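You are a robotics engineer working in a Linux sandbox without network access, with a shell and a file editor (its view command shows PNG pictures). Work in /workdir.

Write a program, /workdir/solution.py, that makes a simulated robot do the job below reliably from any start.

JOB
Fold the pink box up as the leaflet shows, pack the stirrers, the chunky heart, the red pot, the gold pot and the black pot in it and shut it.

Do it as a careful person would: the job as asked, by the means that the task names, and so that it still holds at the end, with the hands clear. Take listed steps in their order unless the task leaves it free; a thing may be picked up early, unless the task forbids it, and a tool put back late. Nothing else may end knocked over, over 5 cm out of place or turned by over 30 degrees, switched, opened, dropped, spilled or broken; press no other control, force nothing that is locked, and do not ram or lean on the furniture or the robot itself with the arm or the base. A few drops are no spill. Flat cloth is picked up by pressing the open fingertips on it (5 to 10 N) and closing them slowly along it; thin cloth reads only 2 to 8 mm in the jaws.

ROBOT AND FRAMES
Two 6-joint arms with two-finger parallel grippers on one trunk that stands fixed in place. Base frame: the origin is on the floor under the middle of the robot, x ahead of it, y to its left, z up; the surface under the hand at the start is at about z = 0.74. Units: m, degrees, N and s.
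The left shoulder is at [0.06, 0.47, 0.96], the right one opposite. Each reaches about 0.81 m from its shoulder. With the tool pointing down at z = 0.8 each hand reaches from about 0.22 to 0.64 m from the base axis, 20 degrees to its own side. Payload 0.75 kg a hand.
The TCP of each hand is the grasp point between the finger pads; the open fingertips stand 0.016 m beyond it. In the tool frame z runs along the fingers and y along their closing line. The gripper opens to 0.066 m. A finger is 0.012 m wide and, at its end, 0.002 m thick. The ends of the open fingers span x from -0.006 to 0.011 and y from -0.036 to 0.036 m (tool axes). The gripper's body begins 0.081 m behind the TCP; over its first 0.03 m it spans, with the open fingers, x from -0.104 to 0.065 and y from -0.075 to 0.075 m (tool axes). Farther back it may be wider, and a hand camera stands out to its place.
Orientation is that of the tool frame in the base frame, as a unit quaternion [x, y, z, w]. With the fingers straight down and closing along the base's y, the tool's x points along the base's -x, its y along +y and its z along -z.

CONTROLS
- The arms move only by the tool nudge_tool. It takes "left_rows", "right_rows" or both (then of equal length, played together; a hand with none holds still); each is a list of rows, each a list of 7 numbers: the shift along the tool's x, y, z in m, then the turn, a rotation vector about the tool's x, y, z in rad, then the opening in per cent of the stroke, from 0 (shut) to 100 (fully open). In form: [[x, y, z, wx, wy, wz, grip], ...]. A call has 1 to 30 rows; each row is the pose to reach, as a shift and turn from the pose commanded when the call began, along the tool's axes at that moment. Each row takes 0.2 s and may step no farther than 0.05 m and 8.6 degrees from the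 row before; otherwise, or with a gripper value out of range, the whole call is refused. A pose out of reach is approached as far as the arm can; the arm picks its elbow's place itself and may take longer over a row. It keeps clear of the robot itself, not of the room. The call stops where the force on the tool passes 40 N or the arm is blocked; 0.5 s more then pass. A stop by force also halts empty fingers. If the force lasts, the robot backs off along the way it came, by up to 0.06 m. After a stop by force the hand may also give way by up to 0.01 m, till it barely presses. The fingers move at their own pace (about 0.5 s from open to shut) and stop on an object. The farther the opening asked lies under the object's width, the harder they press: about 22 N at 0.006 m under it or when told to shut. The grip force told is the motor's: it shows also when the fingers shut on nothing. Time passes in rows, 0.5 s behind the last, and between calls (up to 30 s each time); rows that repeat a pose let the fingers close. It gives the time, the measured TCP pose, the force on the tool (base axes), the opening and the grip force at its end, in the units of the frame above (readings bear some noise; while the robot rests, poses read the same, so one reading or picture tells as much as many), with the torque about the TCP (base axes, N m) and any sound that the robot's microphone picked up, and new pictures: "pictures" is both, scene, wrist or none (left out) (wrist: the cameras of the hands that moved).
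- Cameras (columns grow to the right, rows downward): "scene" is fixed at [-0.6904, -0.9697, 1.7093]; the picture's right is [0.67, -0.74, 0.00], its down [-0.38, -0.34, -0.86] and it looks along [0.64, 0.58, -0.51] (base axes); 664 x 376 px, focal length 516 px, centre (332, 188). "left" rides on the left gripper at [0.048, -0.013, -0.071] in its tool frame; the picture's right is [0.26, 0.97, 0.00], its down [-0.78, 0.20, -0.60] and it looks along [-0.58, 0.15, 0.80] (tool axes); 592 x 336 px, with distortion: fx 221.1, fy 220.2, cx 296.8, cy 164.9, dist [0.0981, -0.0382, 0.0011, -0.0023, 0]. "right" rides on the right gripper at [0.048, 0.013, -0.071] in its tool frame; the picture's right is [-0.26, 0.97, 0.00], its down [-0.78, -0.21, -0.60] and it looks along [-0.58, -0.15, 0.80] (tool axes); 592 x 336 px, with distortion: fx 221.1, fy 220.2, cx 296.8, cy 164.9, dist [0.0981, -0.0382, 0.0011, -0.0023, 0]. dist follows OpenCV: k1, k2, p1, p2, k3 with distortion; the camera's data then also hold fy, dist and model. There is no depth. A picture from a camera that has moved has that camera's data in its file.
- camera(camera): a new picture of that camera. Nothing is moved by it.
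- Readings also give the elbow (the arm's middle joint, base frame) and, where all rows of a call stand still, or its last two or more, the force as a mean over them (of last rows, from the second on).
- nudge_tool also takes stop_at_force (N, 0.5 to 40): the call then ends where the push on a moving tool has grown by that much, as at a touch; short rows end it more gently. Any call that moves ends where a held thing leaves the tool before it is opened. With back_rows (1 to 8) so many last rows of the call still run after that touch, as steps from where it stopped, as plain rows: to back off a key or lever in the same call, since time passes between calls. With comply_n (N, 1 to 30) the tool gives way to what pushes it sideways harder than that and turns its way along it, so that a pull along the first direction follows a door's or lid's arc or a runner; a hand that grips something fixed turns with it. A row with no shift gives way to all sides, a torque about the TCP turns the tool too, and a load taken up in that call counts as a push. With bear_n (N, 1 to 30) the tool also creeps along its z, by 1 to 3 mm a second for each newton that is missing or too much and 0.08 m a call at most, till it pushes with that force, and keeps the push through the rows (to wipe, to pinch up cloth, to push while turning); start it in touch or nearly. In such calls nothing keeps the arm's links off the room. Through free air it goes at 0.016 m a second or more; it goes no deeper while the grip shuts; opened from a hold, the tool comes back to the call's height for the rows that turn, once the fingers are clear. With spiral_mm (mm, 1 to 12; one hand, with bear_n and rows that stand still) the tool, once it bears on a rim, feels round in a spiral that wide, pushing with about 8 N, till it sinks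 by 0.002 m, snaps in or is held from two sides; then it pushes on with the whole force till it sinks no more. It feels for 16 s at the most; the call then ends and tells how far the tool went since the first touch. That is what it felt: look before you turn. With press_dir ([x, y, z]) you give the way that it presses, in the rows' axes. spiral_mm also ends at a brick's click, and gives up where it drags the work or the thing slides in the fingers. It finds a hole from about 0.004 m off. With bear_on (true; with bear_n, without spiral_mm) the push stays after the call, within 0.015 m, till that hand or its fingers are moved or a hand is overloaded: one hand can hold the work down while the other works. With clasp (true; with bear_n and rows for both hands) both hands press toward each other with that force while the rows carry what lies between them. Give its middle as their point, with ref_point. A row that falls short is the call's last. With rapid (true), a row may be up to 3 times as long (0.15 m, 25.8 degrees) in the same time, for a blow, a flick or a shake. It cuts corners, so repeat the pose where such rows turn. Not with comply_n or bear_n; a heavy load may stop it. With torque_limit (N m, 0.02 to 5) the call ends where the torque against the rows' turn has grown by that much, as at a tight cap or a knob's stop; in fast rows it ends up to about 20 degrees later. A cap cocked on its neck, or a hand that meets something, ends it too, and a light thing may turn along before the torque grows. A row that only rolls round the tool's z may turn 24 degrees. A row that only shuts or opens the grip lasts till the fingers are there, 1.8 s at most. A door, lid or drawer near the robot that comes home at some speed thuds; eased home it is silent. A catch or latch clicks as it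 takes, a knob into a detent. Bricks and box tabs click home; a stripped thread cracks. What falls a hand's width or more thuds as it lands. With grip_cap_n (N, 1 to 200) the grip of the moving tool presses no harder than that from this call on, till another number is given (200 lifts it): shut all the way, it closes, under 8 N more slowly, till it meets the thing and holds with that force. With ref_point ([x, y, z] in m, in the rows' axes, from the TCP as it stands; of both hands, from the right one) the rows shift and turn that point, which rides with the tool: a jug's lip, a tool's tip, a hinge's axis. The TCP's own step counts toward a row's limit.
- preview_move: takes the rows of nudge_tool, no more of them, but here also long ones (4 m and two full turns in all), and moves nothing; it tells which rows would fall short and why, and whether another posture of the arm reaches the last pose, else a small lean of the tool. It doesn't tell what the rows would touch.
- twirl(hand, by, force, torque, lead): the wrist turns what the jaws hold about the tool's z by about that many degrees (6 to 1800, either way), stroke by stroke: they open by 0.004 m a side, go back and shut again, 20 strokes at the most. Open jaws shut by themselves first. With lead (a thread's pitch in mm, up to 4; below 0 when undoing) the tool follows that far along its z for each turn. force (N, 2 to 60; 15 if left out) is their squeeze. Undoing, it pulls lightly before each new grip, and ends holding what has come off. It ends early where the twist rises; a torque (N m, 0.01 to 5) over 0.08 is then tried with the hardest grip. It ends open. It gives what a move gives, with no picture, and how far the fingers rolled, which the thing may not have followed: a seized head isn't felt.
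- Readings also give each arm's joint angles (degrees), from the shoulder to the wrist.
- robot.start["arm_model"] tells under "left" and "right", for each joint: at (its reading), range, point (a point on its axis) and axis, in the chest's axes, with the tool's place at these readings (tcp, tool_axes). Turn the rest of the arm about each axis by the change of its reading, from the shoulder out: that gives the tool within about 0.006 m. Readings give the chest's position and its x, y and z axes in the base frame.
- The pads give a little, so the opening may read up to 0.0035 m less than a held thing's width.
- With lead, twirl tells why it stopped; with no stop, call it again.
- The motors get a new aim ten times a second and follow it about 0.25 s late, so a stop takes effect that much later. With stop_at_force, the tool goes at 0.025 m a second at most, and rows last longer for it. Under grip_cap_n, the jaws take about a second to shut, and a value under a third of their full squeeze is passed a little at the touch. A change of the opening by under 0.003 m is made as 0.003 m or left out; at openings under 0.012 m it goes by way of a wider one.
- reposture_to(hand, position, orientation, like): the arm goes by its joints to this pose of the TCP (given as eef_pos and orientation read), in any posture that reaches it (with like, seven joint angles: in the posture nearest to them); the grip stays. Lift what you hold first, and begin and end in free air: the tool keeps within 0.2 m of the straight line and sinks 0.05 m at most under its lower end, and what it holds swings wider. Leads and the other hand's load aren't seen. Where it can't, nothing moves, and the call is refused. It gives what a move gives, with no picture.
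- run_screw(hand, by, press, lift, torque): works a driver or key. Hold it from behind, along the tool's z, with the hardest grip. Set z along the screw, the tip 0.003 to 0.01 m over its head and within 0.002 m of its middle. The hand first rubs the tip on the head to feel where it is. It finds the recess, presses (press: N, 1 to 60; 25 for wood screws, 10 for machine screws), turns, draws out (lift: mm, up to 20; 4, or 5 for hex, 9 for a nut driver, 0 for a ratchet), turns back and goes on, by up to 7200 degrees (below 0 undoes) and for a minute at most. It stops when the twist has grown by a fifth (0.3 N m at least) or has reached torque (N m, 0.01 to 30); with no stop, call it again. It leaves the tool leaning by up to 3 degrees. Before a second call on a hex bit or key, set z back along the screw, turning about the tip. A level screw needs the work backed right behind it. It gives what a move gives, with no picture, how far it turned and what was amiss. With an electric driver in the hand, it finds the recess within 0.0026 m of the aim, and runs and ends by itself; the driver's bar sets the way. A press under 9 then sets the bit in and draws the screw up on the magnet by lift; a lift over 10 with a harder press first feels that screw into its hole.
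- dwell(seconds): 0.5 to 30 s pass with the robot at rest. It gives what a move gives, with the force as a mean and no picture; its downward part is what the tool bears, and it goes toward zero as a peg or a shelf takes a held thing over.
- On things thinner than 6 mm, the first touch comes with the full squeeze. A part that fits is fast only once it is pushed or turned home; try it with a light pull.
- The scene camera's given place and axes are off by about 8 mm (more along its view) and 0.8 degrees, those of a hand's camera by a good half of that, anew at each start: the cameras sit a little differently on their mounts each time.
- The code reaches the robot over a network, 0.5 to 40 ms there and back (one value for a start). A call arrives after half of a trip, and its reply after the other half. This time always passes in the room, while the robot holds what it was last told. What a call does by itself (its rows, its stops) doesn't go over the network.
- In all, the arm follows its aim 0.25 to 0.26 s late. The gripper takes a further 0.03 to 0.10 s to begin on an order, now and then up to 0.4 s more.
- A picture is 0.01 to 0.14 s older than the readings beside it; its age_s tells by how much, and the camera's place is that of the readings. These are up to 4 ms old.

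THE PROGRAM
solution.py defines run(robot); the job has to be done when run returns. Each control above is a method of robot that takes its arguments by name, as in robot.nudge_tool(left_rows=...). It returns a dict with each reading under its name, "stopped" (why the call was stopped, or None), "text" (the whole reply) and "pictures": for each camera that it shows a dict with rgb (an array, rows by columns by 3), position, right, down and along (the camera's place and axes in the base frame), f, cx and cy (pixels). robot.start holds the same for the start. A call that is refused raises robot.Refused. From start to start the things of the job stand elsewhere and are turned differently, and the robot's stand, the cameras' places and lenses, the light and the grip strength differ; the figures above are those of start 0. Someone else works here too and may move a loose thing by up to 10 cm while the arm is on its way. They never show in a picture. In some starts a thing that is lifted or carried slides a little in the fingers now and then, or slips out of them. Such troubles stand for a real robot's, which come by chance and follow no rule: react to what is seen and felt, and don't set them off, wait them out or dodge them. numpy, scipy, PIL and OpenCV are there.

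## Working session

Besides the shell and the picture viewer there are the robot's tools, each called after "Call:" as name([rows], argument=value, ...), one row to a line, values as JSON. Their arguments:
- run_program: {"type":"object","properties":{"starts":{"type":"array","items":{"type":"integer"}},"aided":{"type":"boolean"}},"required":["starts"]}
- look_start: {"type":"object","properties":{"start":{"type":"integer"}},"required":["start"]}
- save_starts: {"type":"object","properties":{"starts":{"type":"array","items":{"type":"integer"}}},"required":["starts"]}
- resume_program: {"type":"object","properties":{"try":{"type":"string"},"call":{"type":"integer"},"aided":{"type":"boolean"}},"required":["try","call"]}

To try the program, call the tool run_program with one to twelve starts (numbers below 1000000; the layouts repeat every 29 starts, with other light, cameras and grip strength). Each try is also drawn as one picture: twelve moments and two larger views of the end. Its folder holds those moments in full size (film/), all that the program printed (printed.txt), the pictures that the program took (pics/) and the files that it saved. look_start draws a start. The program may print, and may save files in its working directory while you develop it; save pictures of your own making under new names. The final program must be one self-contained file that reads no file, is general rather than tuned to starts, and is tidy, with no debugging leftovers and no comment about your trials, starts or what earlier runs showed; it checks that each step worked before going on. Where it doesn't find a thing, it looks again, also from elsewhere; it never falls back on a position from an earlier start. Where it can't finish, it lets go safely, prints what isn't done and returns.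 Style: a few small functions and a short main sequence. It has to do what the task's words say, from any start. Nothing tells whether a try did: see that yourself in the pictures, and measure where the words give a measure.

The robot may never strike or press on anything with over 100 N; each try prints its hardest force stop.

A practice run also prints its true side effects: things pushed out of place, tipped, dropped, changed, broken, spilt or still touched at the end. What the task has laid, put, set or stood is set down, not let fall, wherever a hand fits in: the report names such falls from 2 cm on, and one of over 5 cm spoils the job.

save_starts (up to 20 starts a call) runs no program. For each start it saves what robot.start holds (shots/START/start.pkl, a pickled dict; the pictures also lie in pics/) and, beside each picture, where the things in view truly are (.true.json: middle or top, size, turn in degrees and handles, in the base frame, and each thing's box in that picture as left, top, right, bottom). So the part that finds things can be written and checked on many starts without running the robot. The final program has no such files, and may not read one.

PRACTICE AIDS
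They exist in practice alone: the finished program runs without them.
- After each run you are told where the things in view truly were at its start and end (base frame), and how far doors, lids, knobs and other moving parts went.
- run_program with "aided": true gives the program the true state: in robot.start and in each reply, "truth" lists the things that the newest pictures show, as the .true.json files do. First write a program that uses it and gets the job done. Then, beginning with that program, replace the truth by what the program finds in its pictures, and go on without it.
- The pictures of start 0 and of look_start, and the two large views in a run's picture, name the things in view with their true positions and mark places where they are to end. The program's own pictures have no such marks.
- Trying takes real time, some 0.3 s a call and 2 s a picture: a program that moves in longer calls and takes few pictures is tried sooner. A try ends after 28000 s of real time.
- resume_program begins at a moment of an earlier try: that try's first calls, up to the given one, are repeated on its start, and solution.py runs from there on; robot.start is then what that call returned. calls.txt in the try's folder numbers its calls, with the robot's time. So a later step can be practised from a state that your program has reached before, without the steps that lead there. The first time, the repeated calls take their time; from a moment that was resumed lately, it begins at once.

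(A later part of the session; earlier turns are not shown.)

```bash
cd /workdir && sed -n 1060,1626p solution.py | cut -c1-200 | head -c 29000
```

```text
            return frame
    raise Trouble(f"the {name} does not stay folded")


def fold_ears(rig, box):
    for s in (-1, 1):
        frame = box.look(rig.right, TRAY_VIEW)
        pin(rig, rig.left, frame, (-s * 0.075, -0.183), Y, 35, 12)
        for t in (-s, s):
            frame = fold_ear(rig, box, frame, s, t)
        unpin(rig, rig.left)
    rig.park(rig.left)


def lift_front(rig, frame):
    """The left hand slips a finger under the inner wall's lifted edge and pushes the front wall upright."""
    def through(*spots, **options):
        rig.go(rig.left, *[hand_at(frame, [0, y, z], slant(Y, 40), -Y, STROKE / 2) for y, z in spots], **options)

    through((-0.215, 0.1), (-0.215, 0.012), gap=STROKE)
    through((-0.208, 0.002), (-0.188, 0.002), speed=0.004)
    through((-0.178, 0.012), (-0.164, 0.025), (-0.14, 0.035), (-0.115, 0.038), (-0.1, 0.04), (-0.0845, 0.04), speed=0.003)
    rig.wait(8)
    through((-0.12, 0.04), (-0.19, 0.06), (-0.2, 0.13))


def raise_front(rig, box):
    for _ in range(3):
        crease(rig, box, "wall top", 9, 36)
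        pin(rig, rig.right, box.place, (0, 0.03), -Y, 25, 22)
        lift_front(rig, box.look(rig.left, FRONT_VIEW))
        unpin(rig, rig.right)
        rig.park(rig.left)
        box.look(rig.right, CREASE_VIEWS["wall top"], *either("front wall", (0, 20, 40, 55)))
        if box.angles["front wall"] > 35:
            return
    raise Trouble("the front wall does not stay up")


def hold_near_wall(rig, frame):
    """The right hand stands the near side wall up, as a stop for the front wall, and presses the box down by it."""
    grip = hand_at(frame @ pose(ry(np.radians(3)), [0.0965, 0, 0]), [0, 0.04, 0.022], slant(-Y, 8), -X)
    rig.swing(rig.right, raised(grip, 0.08), gap=0.054)
    rig.go(rig.right, grip)
    rig.go(rig.right, grip, gap=0, grip_cap_n=200)
    rig.press(rig.right, -15 * Z)


def astride_front(frame, inward, height, lean, gap):
    """The left hand with its leading fingertip inside the front crease and above the table, all in mm."""
    tilt = rx(np.radians(lean))
    return hand_at(frame, [-0.07, inward / 1000 - 0.0865, height / 1000], tilt @ slant(-X, 10), tilt @ -Y, -gap / 2000)


def roll_over(rig, frame, hooked):
    """The left hand's leading finger lays the inner wall over and down while the other one backs the front wall.

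    An inner wall that is `hooked` over already is taken from above. The hand ends pinching both walls; this tells
    whether they lie together."""
    def through(*steps, push=0, speed=0.003):
        for step in steps:
            rig.insist(arm, astride_front(frame, *step), gap=[step[3] / 1000], speed=speed, push=-push * Z)

    arm = rig.left
    if hooked:
        rig.swing(arm, astride_front(frame, -15, 140, 38, 66), gap=STROKE)
        through((-15, 78, 38, 66), (30, 76, 38, 66), (44, 72, 34, 58), speed=0.006)
    else:
        rig.swing(arm, astride_front(frame, -92, 140, 25, 60), gap=0.06)
        through((-92, 76, 25, 60), (-70, 76, 25, 60), (-45, 84, 25, 60), (-14, 94, 25, 60), speed=0.02)
        through((5, 94, 25, 60), (22, 88, 25, 60), (33, 76, 25, 60))
    through((35, 62, 25, 54), (34, 50, 25, 45), push=10)
    for push in (10, 16, 22):
        through((33, 34, 22, 40), (33, 33, 22, 40), push=push)
        if arm.tip(frame, -arm.gap / 2)[2] < 0.038:
            break
    through((31, 22, 14, 35), (26, 15, 8, 29), (15, 13, 0, 18), push=4)
    for lift in (0, 3, 6):
        rig.insist(arm, astride_front(frame, 8, 13, 0, 9), rows=3, gap=0, grip_cap_n=200, push=lift * Z)
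        rig.wait(4)
        if arm.gap < 0.011:
            return True
    return False


def seat_tabs(rig, pinch, top):
    """Under the right hand's press, the left hand's pinch slides the tabs over their slots and lets them drop in."""
    rig.insist(rig.left, pinch, rows=4, gap=0)
    for force in (8, 0, -6):
        rig.insist(rig.right, top, rows=4, push=-force * Z)
        if rig.left.gap < 0.0089:
            break
    rig.insist(rig.right, top, rows=4, push=-31 * Z)
    rig.insist(rig.left, pinch, rows=5, gap=0.014)


def press_tabs(rig, frame):
    """The right hand presses on the double wall's ridge, which it finds by how deep it sinks, till both tabs click."""
    def top(height):
        return hand_at(frame, [0.08, ridge, height], slant(-Y, 20) + slant(-X, 18) + Z, -X - 0.4 * Y)

    left, right = rig.arms
    pinch, ridge = left.aim, -0.0815
    rig.swing(right, top(0.08), gap=0)
    for _ in range(8):
        rig.insist(right, top(0.064), push=0 * Z)
        rig.insist(left, pinch, rows=3, gap=0.013, push=0 * Z)
        for force in (4, 16, 30):
            rig.insist(right, top(0.055), rows=4, push=-force * Z)
        _, y, z = right.tip(frame)
        if z < 0.048:
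            rig.insist(right, raised(right.tool(), 0.068 - z), push=0 * Z)
        else:
            seat_tabs(rig, pinch, top(0.055))
            if rig.clicks >= 2:
                rig.insist(left, pinch, gap=0.02)
                rig.insist(right, top(0.053), rows=4, push=-33 * Z)
                break
        if z < 0.0535:
            ridge += -0.0025 if y > ridge + 0.006 else 0.002
    unpin(rig, right)


def roll_inner_wall(rig, box):
    closed = {"front wall": 90, "wall top": 92, "inner wall": 87, "left side": 90, "right side": 90}
    sprung = [{"front wall": 53, "wall top": top, "inner wall": inner, "left side": 77, "right side": 77}
              for top, inner in ((15, 0), (40, 12), (45, 35), (40, 65))]
    for _ in range(3):
        frame = slide_box(rig, box, 0.386, -0.075)
        hold_near_wall(rig, frame)
        hooked = box.angles["wall top"] + box.angles.get("inner wall", 0) > 45
        pinched = roll_over(rig, box.look(rig.left, FRONT_VIEW, {"right side": 87}), hooked)
        rig.go(rig.right, rig.right.aim, gap=0.04, push=0 * Z)
        rig.go(rig.right, raised(rig.right.aim, 0.1))
        if pinched:
            press_tabs(rig, frame)
        rig.go(rig.left, rig.left.aim, gap=0.05)
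        rig.park(rig.left)
        box.look(rig.right, CREASE_VIEWS["wall top"], closed, *sprung)
        if rig.clicks >= 2 and box.angles["front wall"] > 82:
            box.angles.update(closed)
            return
    raise Trouble("the inner wall's tabs do not click home")


# ----------------------------------------------------------------------------------------- the back wall and the lid

def on_lid(back, lid, along, out=0.0, flap=None):
    """The point (Y, z) on the lid or its flap, `out` beyond its middle plane, for the given angles of the creases."""
    lengths = np.array([0.0512, along] if flap is None else [0.0512, 0.1628, along])
    a = np.radians(np.cumsum([back, lid, flap][:len(lengths)]))
    return 0.0865 + lengths @ np.cos(a) + out * np.sin(a[-1]), CARD / 2 + lengths @ np.sin(a) - out * np.cos(a[-1])


def lift_lid(rig, frame):
    """The right hand slips a finger under the flap's lifted edge and raises the lid till the back wall is upright."""
    def at(y, z, lean=52):
        return hand_at(frame, [0, y, z], slant(-Y, lean), -Y, -STROKE / 2)

    def under(back, lid):
        return at(*on_lid(back, lid, 0.15, CARD / 2), min(52, 66 - 0.45 * back))

    arm = rig.right
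    rig.swing(arm, at(0.365, 0.08), gap=STROKE)
    rig.go(arm, at(0.365, 0.014))
    rig.go(arm, at(0.35, 0.007), at(0.33, 0.007), speed=0.004)
    rig.go(arm, at(0.305, 0.02), under(4, 10), under(14, 12), speed=0.003)
    rig.go(arm, *[under(back, 12) for back in np.linspace(20, 90, 8)], speed=0.008)
    rig.wait(8)
    rig.go(arm, under(78, 6), under(62, 2), under(46, 0), under(30, 0), speed=0.012)
    rig.go(arm, at(0.33, 0.13), at(0.36, 0.22, 45))


def raise_back(rig, box):
    for _ in range(4):
        flap = box.angles.get("lid flap", 0)
        box.look(rig.right, LID_VIEW, *[{"back wall": back, "lid flap": flap} for back in range(0, 50, 7)])
        if box.angles["back wall"] > 30:
            return
        crease(rig, box, "lid flap", 20, 44)
        pin(rig, rig.left, box.place, (-0.025, -0.015), Y - 0.4 * X, 27, 22)
        lift_lid(rig, box.look(rig.right, CREASE_VIEWS["lid flap"]))
        box.angles["back wall"] = 37
        unpin(rig, rig.left)
        rig.park(rig.left)
    raise Trouble("the back wall does not stay up")


def crease_lid(rig, box):
    """Creases the lid's wings and flap with the box tipped onto its lid, so that the table backs it."""
    slide_box(rig, box, 0.386, -0.075, tipped=True)
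    crease(rig, box, "left lid wing", 87, 152)
    slide_box(rig, box, 0.404, -0.08, tipped=True)
    crease(rig, box, "right lid wing", 87, 152)
    crease(rig, box, "lid flap", 50, 103)
    slide_box(rig, box, 0.372, -0.07)
    rig.park(rig.right)

# ------------------------------------------------------------------------------------------------ the things to pack

def arc(x, y, radius, start, end):
    return [(x + radius * np.cos(a), y + radius * np.sin(a)) for a in np.radians(np.arange(start, end + 1, 15))]


class Thing:
    """A thing's look, its grips and its berth in the box, given in mm and degrees.

    It shows its colours, the last one in its middle, between the heights of `band`, and looks the same after a turn
    by `period`. A grip is (x, y, azimuth, roll). The berth is a spot with the hand's lean and azimuth there."""

    def __init__(self, name, colours, outline, band, period, width, grips, berth):
        self.name, self.colours, self.period = name, colours, period
        self.outline, self.band, self.width = np.array(outline) / 1000, np.array(band) / 1000, width / 1000
        self.grips = [(np.array([x, y]) / 1000, *np.radians([azimuth, roll])) for x, y, azimuth, roll in grips]
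        self.spot, (self.lean, self.facing) = np.array(berth[:2]) / 1000, berth[2:]
        rim = np.vstack([np.linspace(a, b, int(np.linalg.norm(b - a) / 0.005) + 1, endpoint=False)
                         for a, b in zip(self.outline, np.roll(self.outline, -1, 0))])
        self.cloud = np.vstack([np.c_[rim * size, np.full(len(rim), self.band[1] * level)]
                                for size, level in ((1, 0.6), (1, 1), (0.5, 1))])

    def stencil(self, yaw, cell):
        """Weights that give 1 on a map of its footprint and 0 on an even one."""
        half = int((np.linalg.norm(self.outline, axis=1).max() + 0.007) / cell)
        inside = np.zeros((2 * half + 1,) * 2, np.uint8)
        corners = self.outline @ rz(yaw)[:2, :2].T / cell + half
        cv2.fillPoly(inside, [np.round(corners * 16).astype(np.int32)], 1, shift=4)
        ring = (ndimage.distance_transform_edt(inside == 0) * cell < 0.0061) & (inside == 0)
        return (inside / inside.sum() - ring / ring.sum()).astype(np.float32) / 2


def pot(colour, berth):
    grips = [(0, 0, azimuth, 0) for azimuth in range(0, 360, 15)]
    return Thing(f"{colour} pot", [colour], arc(0, 0, 17.3, 0, 345), (20, 31), 0, 35, grips, berth)


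THINGS = [Thing("stirrers", ["wood", "teal"], mirrored([(56.5, -10), (56.5, 10)]), (0, 17), 180, 20,
                [(0, 0, azimuth, roll) for azimuth in (0, 180) for roll in (0, -12, 12, -24, 24)], (52, -6, 23, 75)),
          Thing("chunky heart", ["wood"], [(0, -24.7), *arc(11.2, 8.8, 15.8, -45, 120), *arc(-11.2, 8.8, 15.8, 45, 225)],
                (0, 18), 360, 47, [(s * 5.6, 3.2, azimuth - s * 45, 0) for s in (1, -1) for azimuth in (0, 180)],
                (-48, 33, 34, 121)),
          pot("red", (14, 50, 24, 120)), pot("gold", (-42, -42, 13, 90)), pot("black", (4, -3, 21, 130))]


def coloured(view, colours, vivid):
    """+1 where the picture has one of the colours, at least so vivid, -1 elsewhere and 0 where the fingers hide it."""
    r, g, b = np.moveaxis(cv2.GaussianBlur(view.rgb, (0, 0), 0.7), 2, 0)
    value = np.maximum(r, np.maximum(g, b)) + 5
    warm, yellow = (r - g) / value, (g - b) / value
    masks = {"red": warm > 0.55 * vivid,
             "gold": (yellow > 0.38 * vivid) & (warm > 0.15 * vivid),
             "black": (value * vivid < 0.55 * np.median(value[view.free > 0])) & (np.abs(warm) < 0.25),
             "wood": (yellow > 0.14 * vivid) & (yellow < 0.45) & (warm > 0) & (warm < 0.33),
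             "teal": warm < -0.35}
    return view.free * (2 * np.any([masks[colour] for colour in colours], 0).astype(np.float32) - 1)


def locate(view, thing, near, span, vivid=1.0):
    """How well, up to 1, and where within `span` of a guess the thing's footprint suits the picture best."""
    whole, middle = coloured(view, thing.colours, vivid), coloured(view, thing.colours[-1:], vivid)
    camera, fine_turns = view.camera(), range(-8, 9, 2) if thing.period else [0]
    for cell, reach, turns in ((0.002, span, range(0, thing.period + 1, 10)), (0.0007, 0.005, fine_turns)):
        count = int((reach + 0.066) / cell)
        ys, xs = cell * np.mgrid[-count:count + 1, -count:count + 1]
        layers = [apply(near, np.stack([xs, ys, np.full_like(xs, z)], -1)) for z in thing.band]
        footprint = np.minimum(*[sample(whole, view.pixels(camera, pts)) * view.shows(camera, pts) for pts in layers])
        weight = (0.8 + 0.2 * sample(middle, view.pixels(camera, layers[1]))) * (np.maximum(abs(xs), abs(ys)) <= reach)
        options = []
        for yaw in np.radians(turns):
            scores = weight * cv2.filter2D(footprint, -1, thing.stencil(yaw, cell), borderType=cv2.BORDER_CONSTANT)
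            options.append((scores.max(), slid(near, [xs.flat[scores.argmax()], ys.flat[scores.argmax()], yaw])))
        score, near = best(options)
    return score, near


# ----------------------------------------------------------------------------------------------------------- packing

CARRY = 0.07
STAND_EDGE = np.array([0.17, 0.833])
# spots that together give the left hand's camera a view of all that it reaches of the table
LOOKOUTS = [(0.38, 0.17), (0.53, 0.2), (0.37, 0.33), (0.33, 0.04), (0.5, 0.06),
            (0.52, 0.38), (0.27, 0.2), (0.38, -0.08), (0.62, 0.25), (0.3, 0.45)]


def seek(rig, thing, places):
    """Looks for a thing where it was last and then all over the table, noting the place of every thing that is seen."""
    arm, likeliest = rig.left, (0.4, None)
    lookouts = [(x, y, 0) for x, y in LOOKOUTS]
    if thing in places:
        x, y = places.pop(thing)[:2, 3]
        lookouts[:0] = (x, y, 0), (x, y, -50)
    for x, y, turn in lookouts:
        way = [x, y, TABLE] - SHOULDER[arm.hand]
        rig.swing(arm, viewpoint(arm, [x, y, TABLE], np.degrees(np.arctan2(way[1], way[0])) + turn, 8, 0, 0.3), gap=STROKE)
        view = rig.look(arm)
        seen = {other: locate(view, other, flat(x, y, 0), 0.18) for other in THINGS}
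        places.update({other: place for other, (score, place) in seen.items() if score > 0.66})
        if thing in places:
            return places[thing]
        likeliest = best([likeliest, seen[thing]])
    if likeliest[1] is None:
        raise Trouble(f"the {thing.name} cannot be found")
    return places.setdefault(thing, likeliest[1])


def hand_cloud(gap):
    """Points on the fingers' edges, on their rail and under the camera, in the tool's frame."""
    root = [(-0.023, 0, -0.05), (0.023, 0, -0.05), (0.023, 0.029, -0.05), (-0.023, 0.029, -0.05)]
    finger = np.linspace(FINGER[:4], root, 15).reshape(-1, 3) + Y * gap / 2
    rail = np.mgrid[-0.02:0.021:0.02, -0.075:0.076:0.015, -0.081:-0.08].reshape(3, -1).T
    camera = np.mgrid[0.035:0.066:0.01, -0.035:0.011:0.009, -0.072:-0.07].reshape(3, -1).T
    return np.vstack([finger, finger * [1, -1, 1], rail, camera])


def gets_to(arm, T, gap):
    """Whether the arm reaches a pose with ease and with the hand clear of the robot's stand."""
    if not arm.at_ease(T):
        return False
    pts = apply(fk(arm.hand, arm.motors(T)), hand_cloud(gap))
    return np.hypot(*np.maximum(pts[:, ::2] - STAND_EDGE, 0).T).min() > 0.016


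def grasp_at(thing, lean, spot, azimuth, roll=0.0):
    """The hand on a thing that stands on a spot, with the camera on the side of the wrist."""
    way, height = rz(azimuth)[:, 0], thing.band[1]
    middle, pointing = pose(rotmat(roll * way), [*spot, height / 2 + 0.008 * abs(roll)]), slant(way, lean)
    return hand_at(middle, pointing * (0.3 * height - 0.001), pointing, np.cross(Z, way))


def room(obstacles, poses, cloud):
    """The clearance of a cloud of points at each pose, as far as it matters."""
    return obstacles.query([apply(T, cloud) for T in poses], distance_upper_bound=0.01)[0].min(1).clip(0, 0.009)


def grip_options(arm, obstacles, thing, place, lean):
    """The grips in the thing's frame that the arm gets to, rated by their clearance, the wrist's ease and their roll."""
    options, gap = [], thing.width + 0.022
    for grip in (grasp_at(thing, lean, *grip) for grip in thing.grips):
        take = place @ grip
        if gets_to(arm, take, gap) and arm.reaches(raised(take, CARRY)):
            q = arm.motors(take)
            ease = min(q[4], 0.6) - 0.1 * abs(q[3]) - 0.1 * abs(q[5])
            options.append((room(obstacles, [take], hand_cloud(gap))[0] + 0.005 * ease - 0.04 * abs(take[2, 1]), grip))
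    return options


def put_options(arm, obstacles, box, thing, grip, lean):
    """The hand's poses in the box that the arm reaches, rated by their clearance and their nearness to the berth."""
    spots, options = thing.spot + 0.008 * np.mgrid[-14:15, -9:10].reshape(2, -1).T, []
    spots = spots[(np.abs(spots) < [0.075, 0.066]).all(1)]
    cloud = np.vstack([hand_cloud(thing.width + 0.006), apply(inv(grip), thing.cloud)])
    for turn in (0, -20, 20):
        puts = [raised(grasp_at(thing, lean, spot, np.radians(thing.facing + turn)), CARD) for spot in spots]
        scores = room(obstacles, [box.place @ put for put in puts], cloud[apply(puts[0], cloud)[:, 2] > 0.012])
        scores -= 0.15 * np.linalg.norm(spots - thing.spot, axis=1) + 5e-5 * abs(turn)
        chosen = next((i for i in np.argsort(-scores) if arm.at_ease(box.place @ puts[i])), None)
        if chosen is not None:
            options.append((scores[chosen], puts[chosen]))
    return options


def plan(arm, box, thing, places):
    """The grip in the thing's frame and the hand's pose in the box that best keep clear of the walls and the others."""
    others = [apply(place, other.cloud) for other, place in places.items() if other is not thing]
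    obstacles, options = cKDTree(np.vstack([apply(box.place, surface(box.angles, 0.004)), *others])), []
    for lean in range(10 + (thing.lean - 10) % 7, 42, 7):
        grips = grip_options(arm, obstacles, thing, places[thing], lean)
        if grips:
            merit, grip = best(grips)
            options += [(score + 0.5 * merit - 1e-4 * abs(lean - thing.lean), grip, put)
                        for score, put in put_options(arm, obstacles, box, thing, grip, lean)]
    if not options:
        raise Trouble(f"the {thing.name} cannot be reached")
    return best(options)[1:]


def pick(rig, thing, place, grip, trusted):
    """Takes a thing up after a close look, which may fail if its place is trusted; tells whether it is in the fingers."""
    arm = rig.left
    close = arm.within_reach(place @ grip @ pose(p=-0.09 * Z))
    rig.swing(arm, close if gets_to(arm, close, STROKE) else raised(close, 0.035), gap=STROKE)
    view = rig.look(arm)
    score, now = best([locate(view, thing, place, 0.03, vivid) for vivid in (1, 0.65)])
    if score < 0.45 and trusted:
        score, now = 1, place
    take, (distance, turn) = now @ grip, apart(now, place)
    if score < 0.45 or distance > 0.018 or turn > 0.3 or not arm.reaches(take):
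        return False
    rig.swing(arm, raised(take, 0.035), gap=thing.width + 0.022)
    rig.go(arm, take, speed=0.01)
    rig.go(arm, take, take, gap=0, grip_cap_n=200)
    if abs(arm.gap - thing.width) < 0.007:
        return rig.go(arm, raised(take, CARRY), speed=0.015)
    rig.go(arm, take, gap=STROKE)
    rig.go(arm, raised(take, CARRY))
    return False


def put_in(rig, thing, grip, put):
    """Carries what the left hand holds just over the walls and sets it down; gives up where it slips out."""
    arm, underside = rig.left, apply(inv(grip), np.c_[thing.outline, np.zeros(len(thing.outline))])
    way = [raised(T, TABLE + CARRY - apply(T, underside)[:, 2].min()) for T in arm.way_to(raised(put, CARRY))]
    if rig.go(arm, *way, speed=0.018) and rig.go(arm, raised(put, 0.015), speed=0.012):
        rig.go(arm, put, put, speed=0.005)
    rig.go(arm, arm.aim, gap=arm.gap + 0.008)
    rig.go(arm, arm.within_reach(raised(arm.aim, 0.09)), speed=0.015)


def pack_one(rig, box, thing, places):
    """Puts a thing in the box, again and again till it is seen there."""
    for attempt in range(8):
        frame = box.look(rig.left, FRONT_VIEW)
        place = seek(rig, thing, places)
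        if (np.abs(apply(inv(box.place), place[:3, 3])[:2]) < [0.09, 0.078]).all():
            return
        grip, put = plan(rig.left, box, thing, places)
        if pick(rig, thing, place, grip, trusted=attempt > 1):
            put_in(rig, thing, grip, frame @ put)
            places[thing] = laid_flat(rig.left.aim @ inv(grip))
    raise Trouble(f"the {thing.name} cannot be put in the box")


def pack_things(rig, box):
    places = {}
    for thing in THINGS:
        if thing not in places:
            seek(rig, thing, places)
    for thing in THINGS:
        pack_one(rig, box, thing, places)
    rig.park(rig.left)


# -------------------------------------------------------------------------------------------------- shutting the lid

# the back wall's and the lid's angle, how far up the lid the right hand pushes, and the hand's lean
LID_PATH = [(55, 0, 0.14, 58), (75, 3, 0.13, 52), (88, 12, 0.125, 50), (89, 20, 0.113, 48), (89, 30, 0.1, 47),
            (89, 45, 0.066, 40), (89, 52, 0.058, 37), (89, 62, 0.06, 35), (89, 67, 0.06, 33)]


def behind_lid(frame, back, lid, along, lean, out=0.002):
    """The open right hand with one finger on the lid and the other behind the back wall."""
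    return hand_at(frame, [0, *on_lid(back, lid, along, out)], slant(-Y, lean), -Y, STROKE / 2)


def before_box(frame, y, z):
    """The shut left hand, pointing at the box from the front."""
    return hand_at(frame, [0, y - 0.002, z], slant(Y, 42), -Y)


def lid_states(*states):
    return [{"back wall": back, "lid": lid, "lid flap": flap} for back, lid, flap in states]


def lower_lid(rig, box, frame):
    """The right hand brings the lid two thirds of the way down, while the left one keeps the box from sliding."""
    left, right = rig.arms
    front = box.look(left, FRONT_VIEW)
    rig.swing(left, before_box(front, -0.12, 0.1), gap=0)
    rig.go(left, before_box(front, -0.11, 0.042))
    rig.go(left, before_box(front, -0.092, 0.042), speed=0.005)
    back, lid = box.angles["back wall"], box.angles.get("lid", 0)
    path = [step for step in LID_PATH[:-1] if step[0] + step[1] > back + lid + 10] + LID_PATH[-1:]
    along, lean = path[0][2] + 0.01, path[0][3] + 2
    rig.swing(right, behind_lid(frame, back, lid, along + 0.05, lean, 0.025), gap=STROKE)
    rig.go(right, behind_lid(frame, back, lid, along, lean, 0.02))
    rig.go(right, *[behind_lid(frame, *step) for step in [(back, lid, along, lean), *path]], speed=0.005)
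    rig.go(left, before_box(front, -0.13, 0.06), before_box(front, -0.15, 0.12))
    box.angles.update({"back wall": 90, "lid": 61})


def tuck_flap(rig, box, frame, more):
    """The left hand pushes the flap in behind the front wall while the lid goes down; tells whether it is in."""
    def at(lid, flap, along, out=0.0012):
        return before_box(front, *on_lid(90, lid, along, out, flap))

    def push(lid, flap, force):
        return force * front[:3, :3] @ rx(np.radians(90 + lid + flap))[:, 2]

    left, right = rig.arms
    front = box.look(left, FLAP_VIEW, *lid_states(*[(90, lid, box.angles["lid flap"]) for lid in (52, 61, 70)]))
    start, rest = box.angles["back wall"] + box.angles["lid"] - 90, box.angles["lid flap"]
    rig.swing(left, at(start, rest, 0.032, 0.04), gap=0)
    rig.go(left, at(start, rest, 0.032, 0.013))
    rig.go(left, *[at(start + 1, flap, 0.032) for flap in np.linspace(rest, 85, 4)], speed=0.004, push=push(start, 85, 3))
    steps = [(start + 3, 103, 0.031, 32), (70, 112 + more, 0.03, 30),
             (75, 114 + more, 0.028, 28), (80, 111 + more, 0.024, 26)]
    rig.move({left: [at(lid, flap, along) for lid, flap, along, _ in steps],
              right: [behind_lid(frame, 89, lid + 4, 0.06, lean) for lid, _, _, lean in steps]},
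             pushes={left: push(80, 100, 5)}, speed=0.005)
    rig.go(left, before_box(front, -0.1, 0.07), push=0 * Z, speed=0.01)
    rig.go(left, before_box(front, -0.14, 0.11))
    box.look(left, FLAP_VIEW, *lid_states((88, 83, 92), (90, 74, 89), (88, 82, 60), (88, 88, 88)))
    y, z = on_lid(box.angles["back wall"], box.angles["lid"], PANELS["lid flap"].width, flap=box.angles["lid flap"])
    return y > -0.084 and z < 0.05


def get_flap_in(rig, box, frame):
    """Tucks the flap in; where it lands on the front wall, the lid is let up and the flap bent further."""
    for more in (0, 6, 12):
        if tuck_flap(rig, box, frame, more):
            return
        rig.go(rig.right, behind_lid(frame, *LID_PATH[-1]), speed=0.004)
        box.angles["lid flap"] = 60
    raise Trouble("the lid's flap does not go in")


def press_lid(rig, box, frame):
    """The left hand presses the lid home and holds it till its creases have set."""
    left, right = rig.arms
    rig.swing(left, before_box(box.place, -0.06, 0.115), gap=0)
    rig.go(left, before_box(box.place, -0.06, 0.054), speed=0.004, push=-5 * Z)
    rig.press(left, -10 * Z)
    rig.wait(9)
    rig.go(right, *[raised(shifted(right.aim, back * frame[:3, 1]), up) for back, up in ((0.006, 0.006), (0.02, 0.16))])
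    unpin(rig, left)


def shut_lid(rig, box):
    for _ in range(3):
        states = (box.angles["back wall"], box.angles.get("lid", 0)), (55, 35), (55, 55)
        guesses = [{"back wall": back + more, "lid": lid} for more in (-7, 0, 7) for back, lid in states]
        frame = box.look(rig.right, LID_VIEW, *guesses)
        lower_lid(rig, box, frame)
        get_flap_in(rig, box, frame)
        press_lid(rig, box, frame)
        rig.park(rig.right)
        box.look(rig.left, FLAP_VIEW, *lid_states((88, 94, 85), (88, 83, 92), (88, 70, 65), (88, 55, 60), (55, 55, 60)))
        if box.angles["back wall"] + box.angles["lid"] > 176:
            rig.park(rig.left)
            return
    raise Trouble("the lid does not stay shut")


# ----------------------------------------------------------------------------------------------------------- the job

STEPS = [raise_sides, fold_ears, raise_front, roll_inner_wall, raise_back, crease_lid, pack_things, shut_lid]


def let_go(rig):
    """Sets down what is carried, opens the fingers and takes both hands away."""
    rig.regain(rig.arms)
    for arm in rig.arms[::-1]:
        with suppress(Trouble, rig.robot.Refused):
            if arm.squeeze > 5 and arm.gap > 0.015 and arm.aim[2, 3] > TABLE + CARRY:
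                rig.go(arm, raised(arm.aim, TABLE + 0.02 - arm.aim[2, 3]), speed=0.005, stop_at_force=15)
            rig.go(arm, arm.aim, arm.aim, gap=min(STROKE, arm.gap + 0.012), push=0 * Z)
            rig.park(arm)


def carry_out(step, rig, box):
    """Does a step; after trouble it begins once more with free hands."""
    try:
        step(rig, box)
    except (Trouble, rig.robot.Refused):
        let_go(rig)
        step(rig, box)


def run(robot):
    rig, todo = Rig(robot), list(STEPS)
    try:
        box = Box(rig, calibrate(rig))
        while todo:
            carry_out(todo[0], rig, box)
            todo.pop(0)
    except Exception as trouble:
        let_go(rig)
        print(f"Stopped: {trouble}. Not done:", ", ".join(step.__name__.replace("_", " ") for step in todo))
```

```bash
cd /workdir && cat b3.sh; cat roll.sh; ls v3; grep camera runs/085_start141/calls.txt | tail -32; ls runs/085_start141/pics | tail -40 | tr '\n' ' '
```

```text
#!/bin/bash
# usage: b3.sh final | [EXP=file] b3.sh [until-step|-] [RUN(078s20) step]
cd /workdir
if [ "$1" = final ]; then cat v3/[1-5]_*.py | grep -v '# DEV$' > solution.py; python3 -m py_compile solution.py; cp solution.py tmp/final_$(date +%d%H%M).py; exit; fi
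R=""; if [ -n "$2" ]; then R=/workdir/runs/${2/s/_start}; fi
{ cat v3/[1-5]_*.py v3/devrun.py; [ -n "$EXP" ] && cat v3/$EXP.py; echo "UNTIL='$1'"; if [ -n "$R" ]; then echo "RESUME='$R/state_$3.pkl'"; grep "SNAP $3" $R/log.txt >&2; else echo "RESUME=None"; fi; } > solution.py
python3 -m py_compile solution.py
#!/bin/bash
# usage: roll.sh RUNDIRGLOB from to maxlines
for d in $(ls -d /workdir/runs/$1); do echo "--- $(basename $d)"; sed -n "/SNAP $2/,/SNAP $3/p" $d/log.txt | awk '/^STOP.*held thing/{printf "s%s ", $2; next} /^STOP/{printf "FORCE%s ", $2; next} /^SHORT/{if (!p) {match($0,/the arm[^;]*/); printf "SHORT%s(%s) ", $2, substr($0,RSTART+8,RLENGTH-8)}; p=1; next} {p=0; print}' | sed 's/  */ /g; s/\[ /[/g; s/\. / /g; s/\.\]/]/g' | cut -c1-135 | head -${4:-40}; done
1_arms.py
2_see.py
3_fold.py
4_pack.py
5_shut.py
dev.py
devrun.py
566 1089.4 s camera
568 1092.0 s camera
580 1110.8 s camera
582 1114.0 s camera
584 1117.2 s camera
586 1120.5 s camera
588 1123.8 s camera
590 1127.1 s camera
597 1136.1 s camera
599 1139.1 s camera
601 1142.0 s camera
603 1145.1 s camera
605 1148.0 s camera
607 1151.0 s camera
617 1164.0 s camera
619 1167.0 s camera
621 1169.9 s camera
623 1172.9 s camera
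625 1175.8 s camera
627 1178.8 s camera
637 1192.2 s camera
639 1195.2 s camera
641 1198.4 s camera
643 1201.5 s camera
645 1204.4 s camera
647 1207.4 s camera
657 1221.1 s camera
659 1224.0 s camera
661 1227.0 s camera
663 1229.9 s camera
665 1232.9 s camera
667 1235.9 s camera
662_right.json 662_right.png 664_right.json 664_right.png 674_right.json 674_right.png 676_right.json 676_right.png 678_right.json 678_right.png 680_right.json 680_right.png 682_right.json 682_right.png 684_right.json 684_right.png 694_right.json 694_right.png 696_right.json 696_right.png 698_right.json 698_right.png 700_right.json 700_right.png 702_right.json 702_right.png 705_right.json 705_right.png 715_right.json 715_right.png 717_right.json 717_right.png 719_right.json 719_right.png 721_right.json 721_right.png 723_right.json 723_right.png 725_right.json 725_right.png 
```

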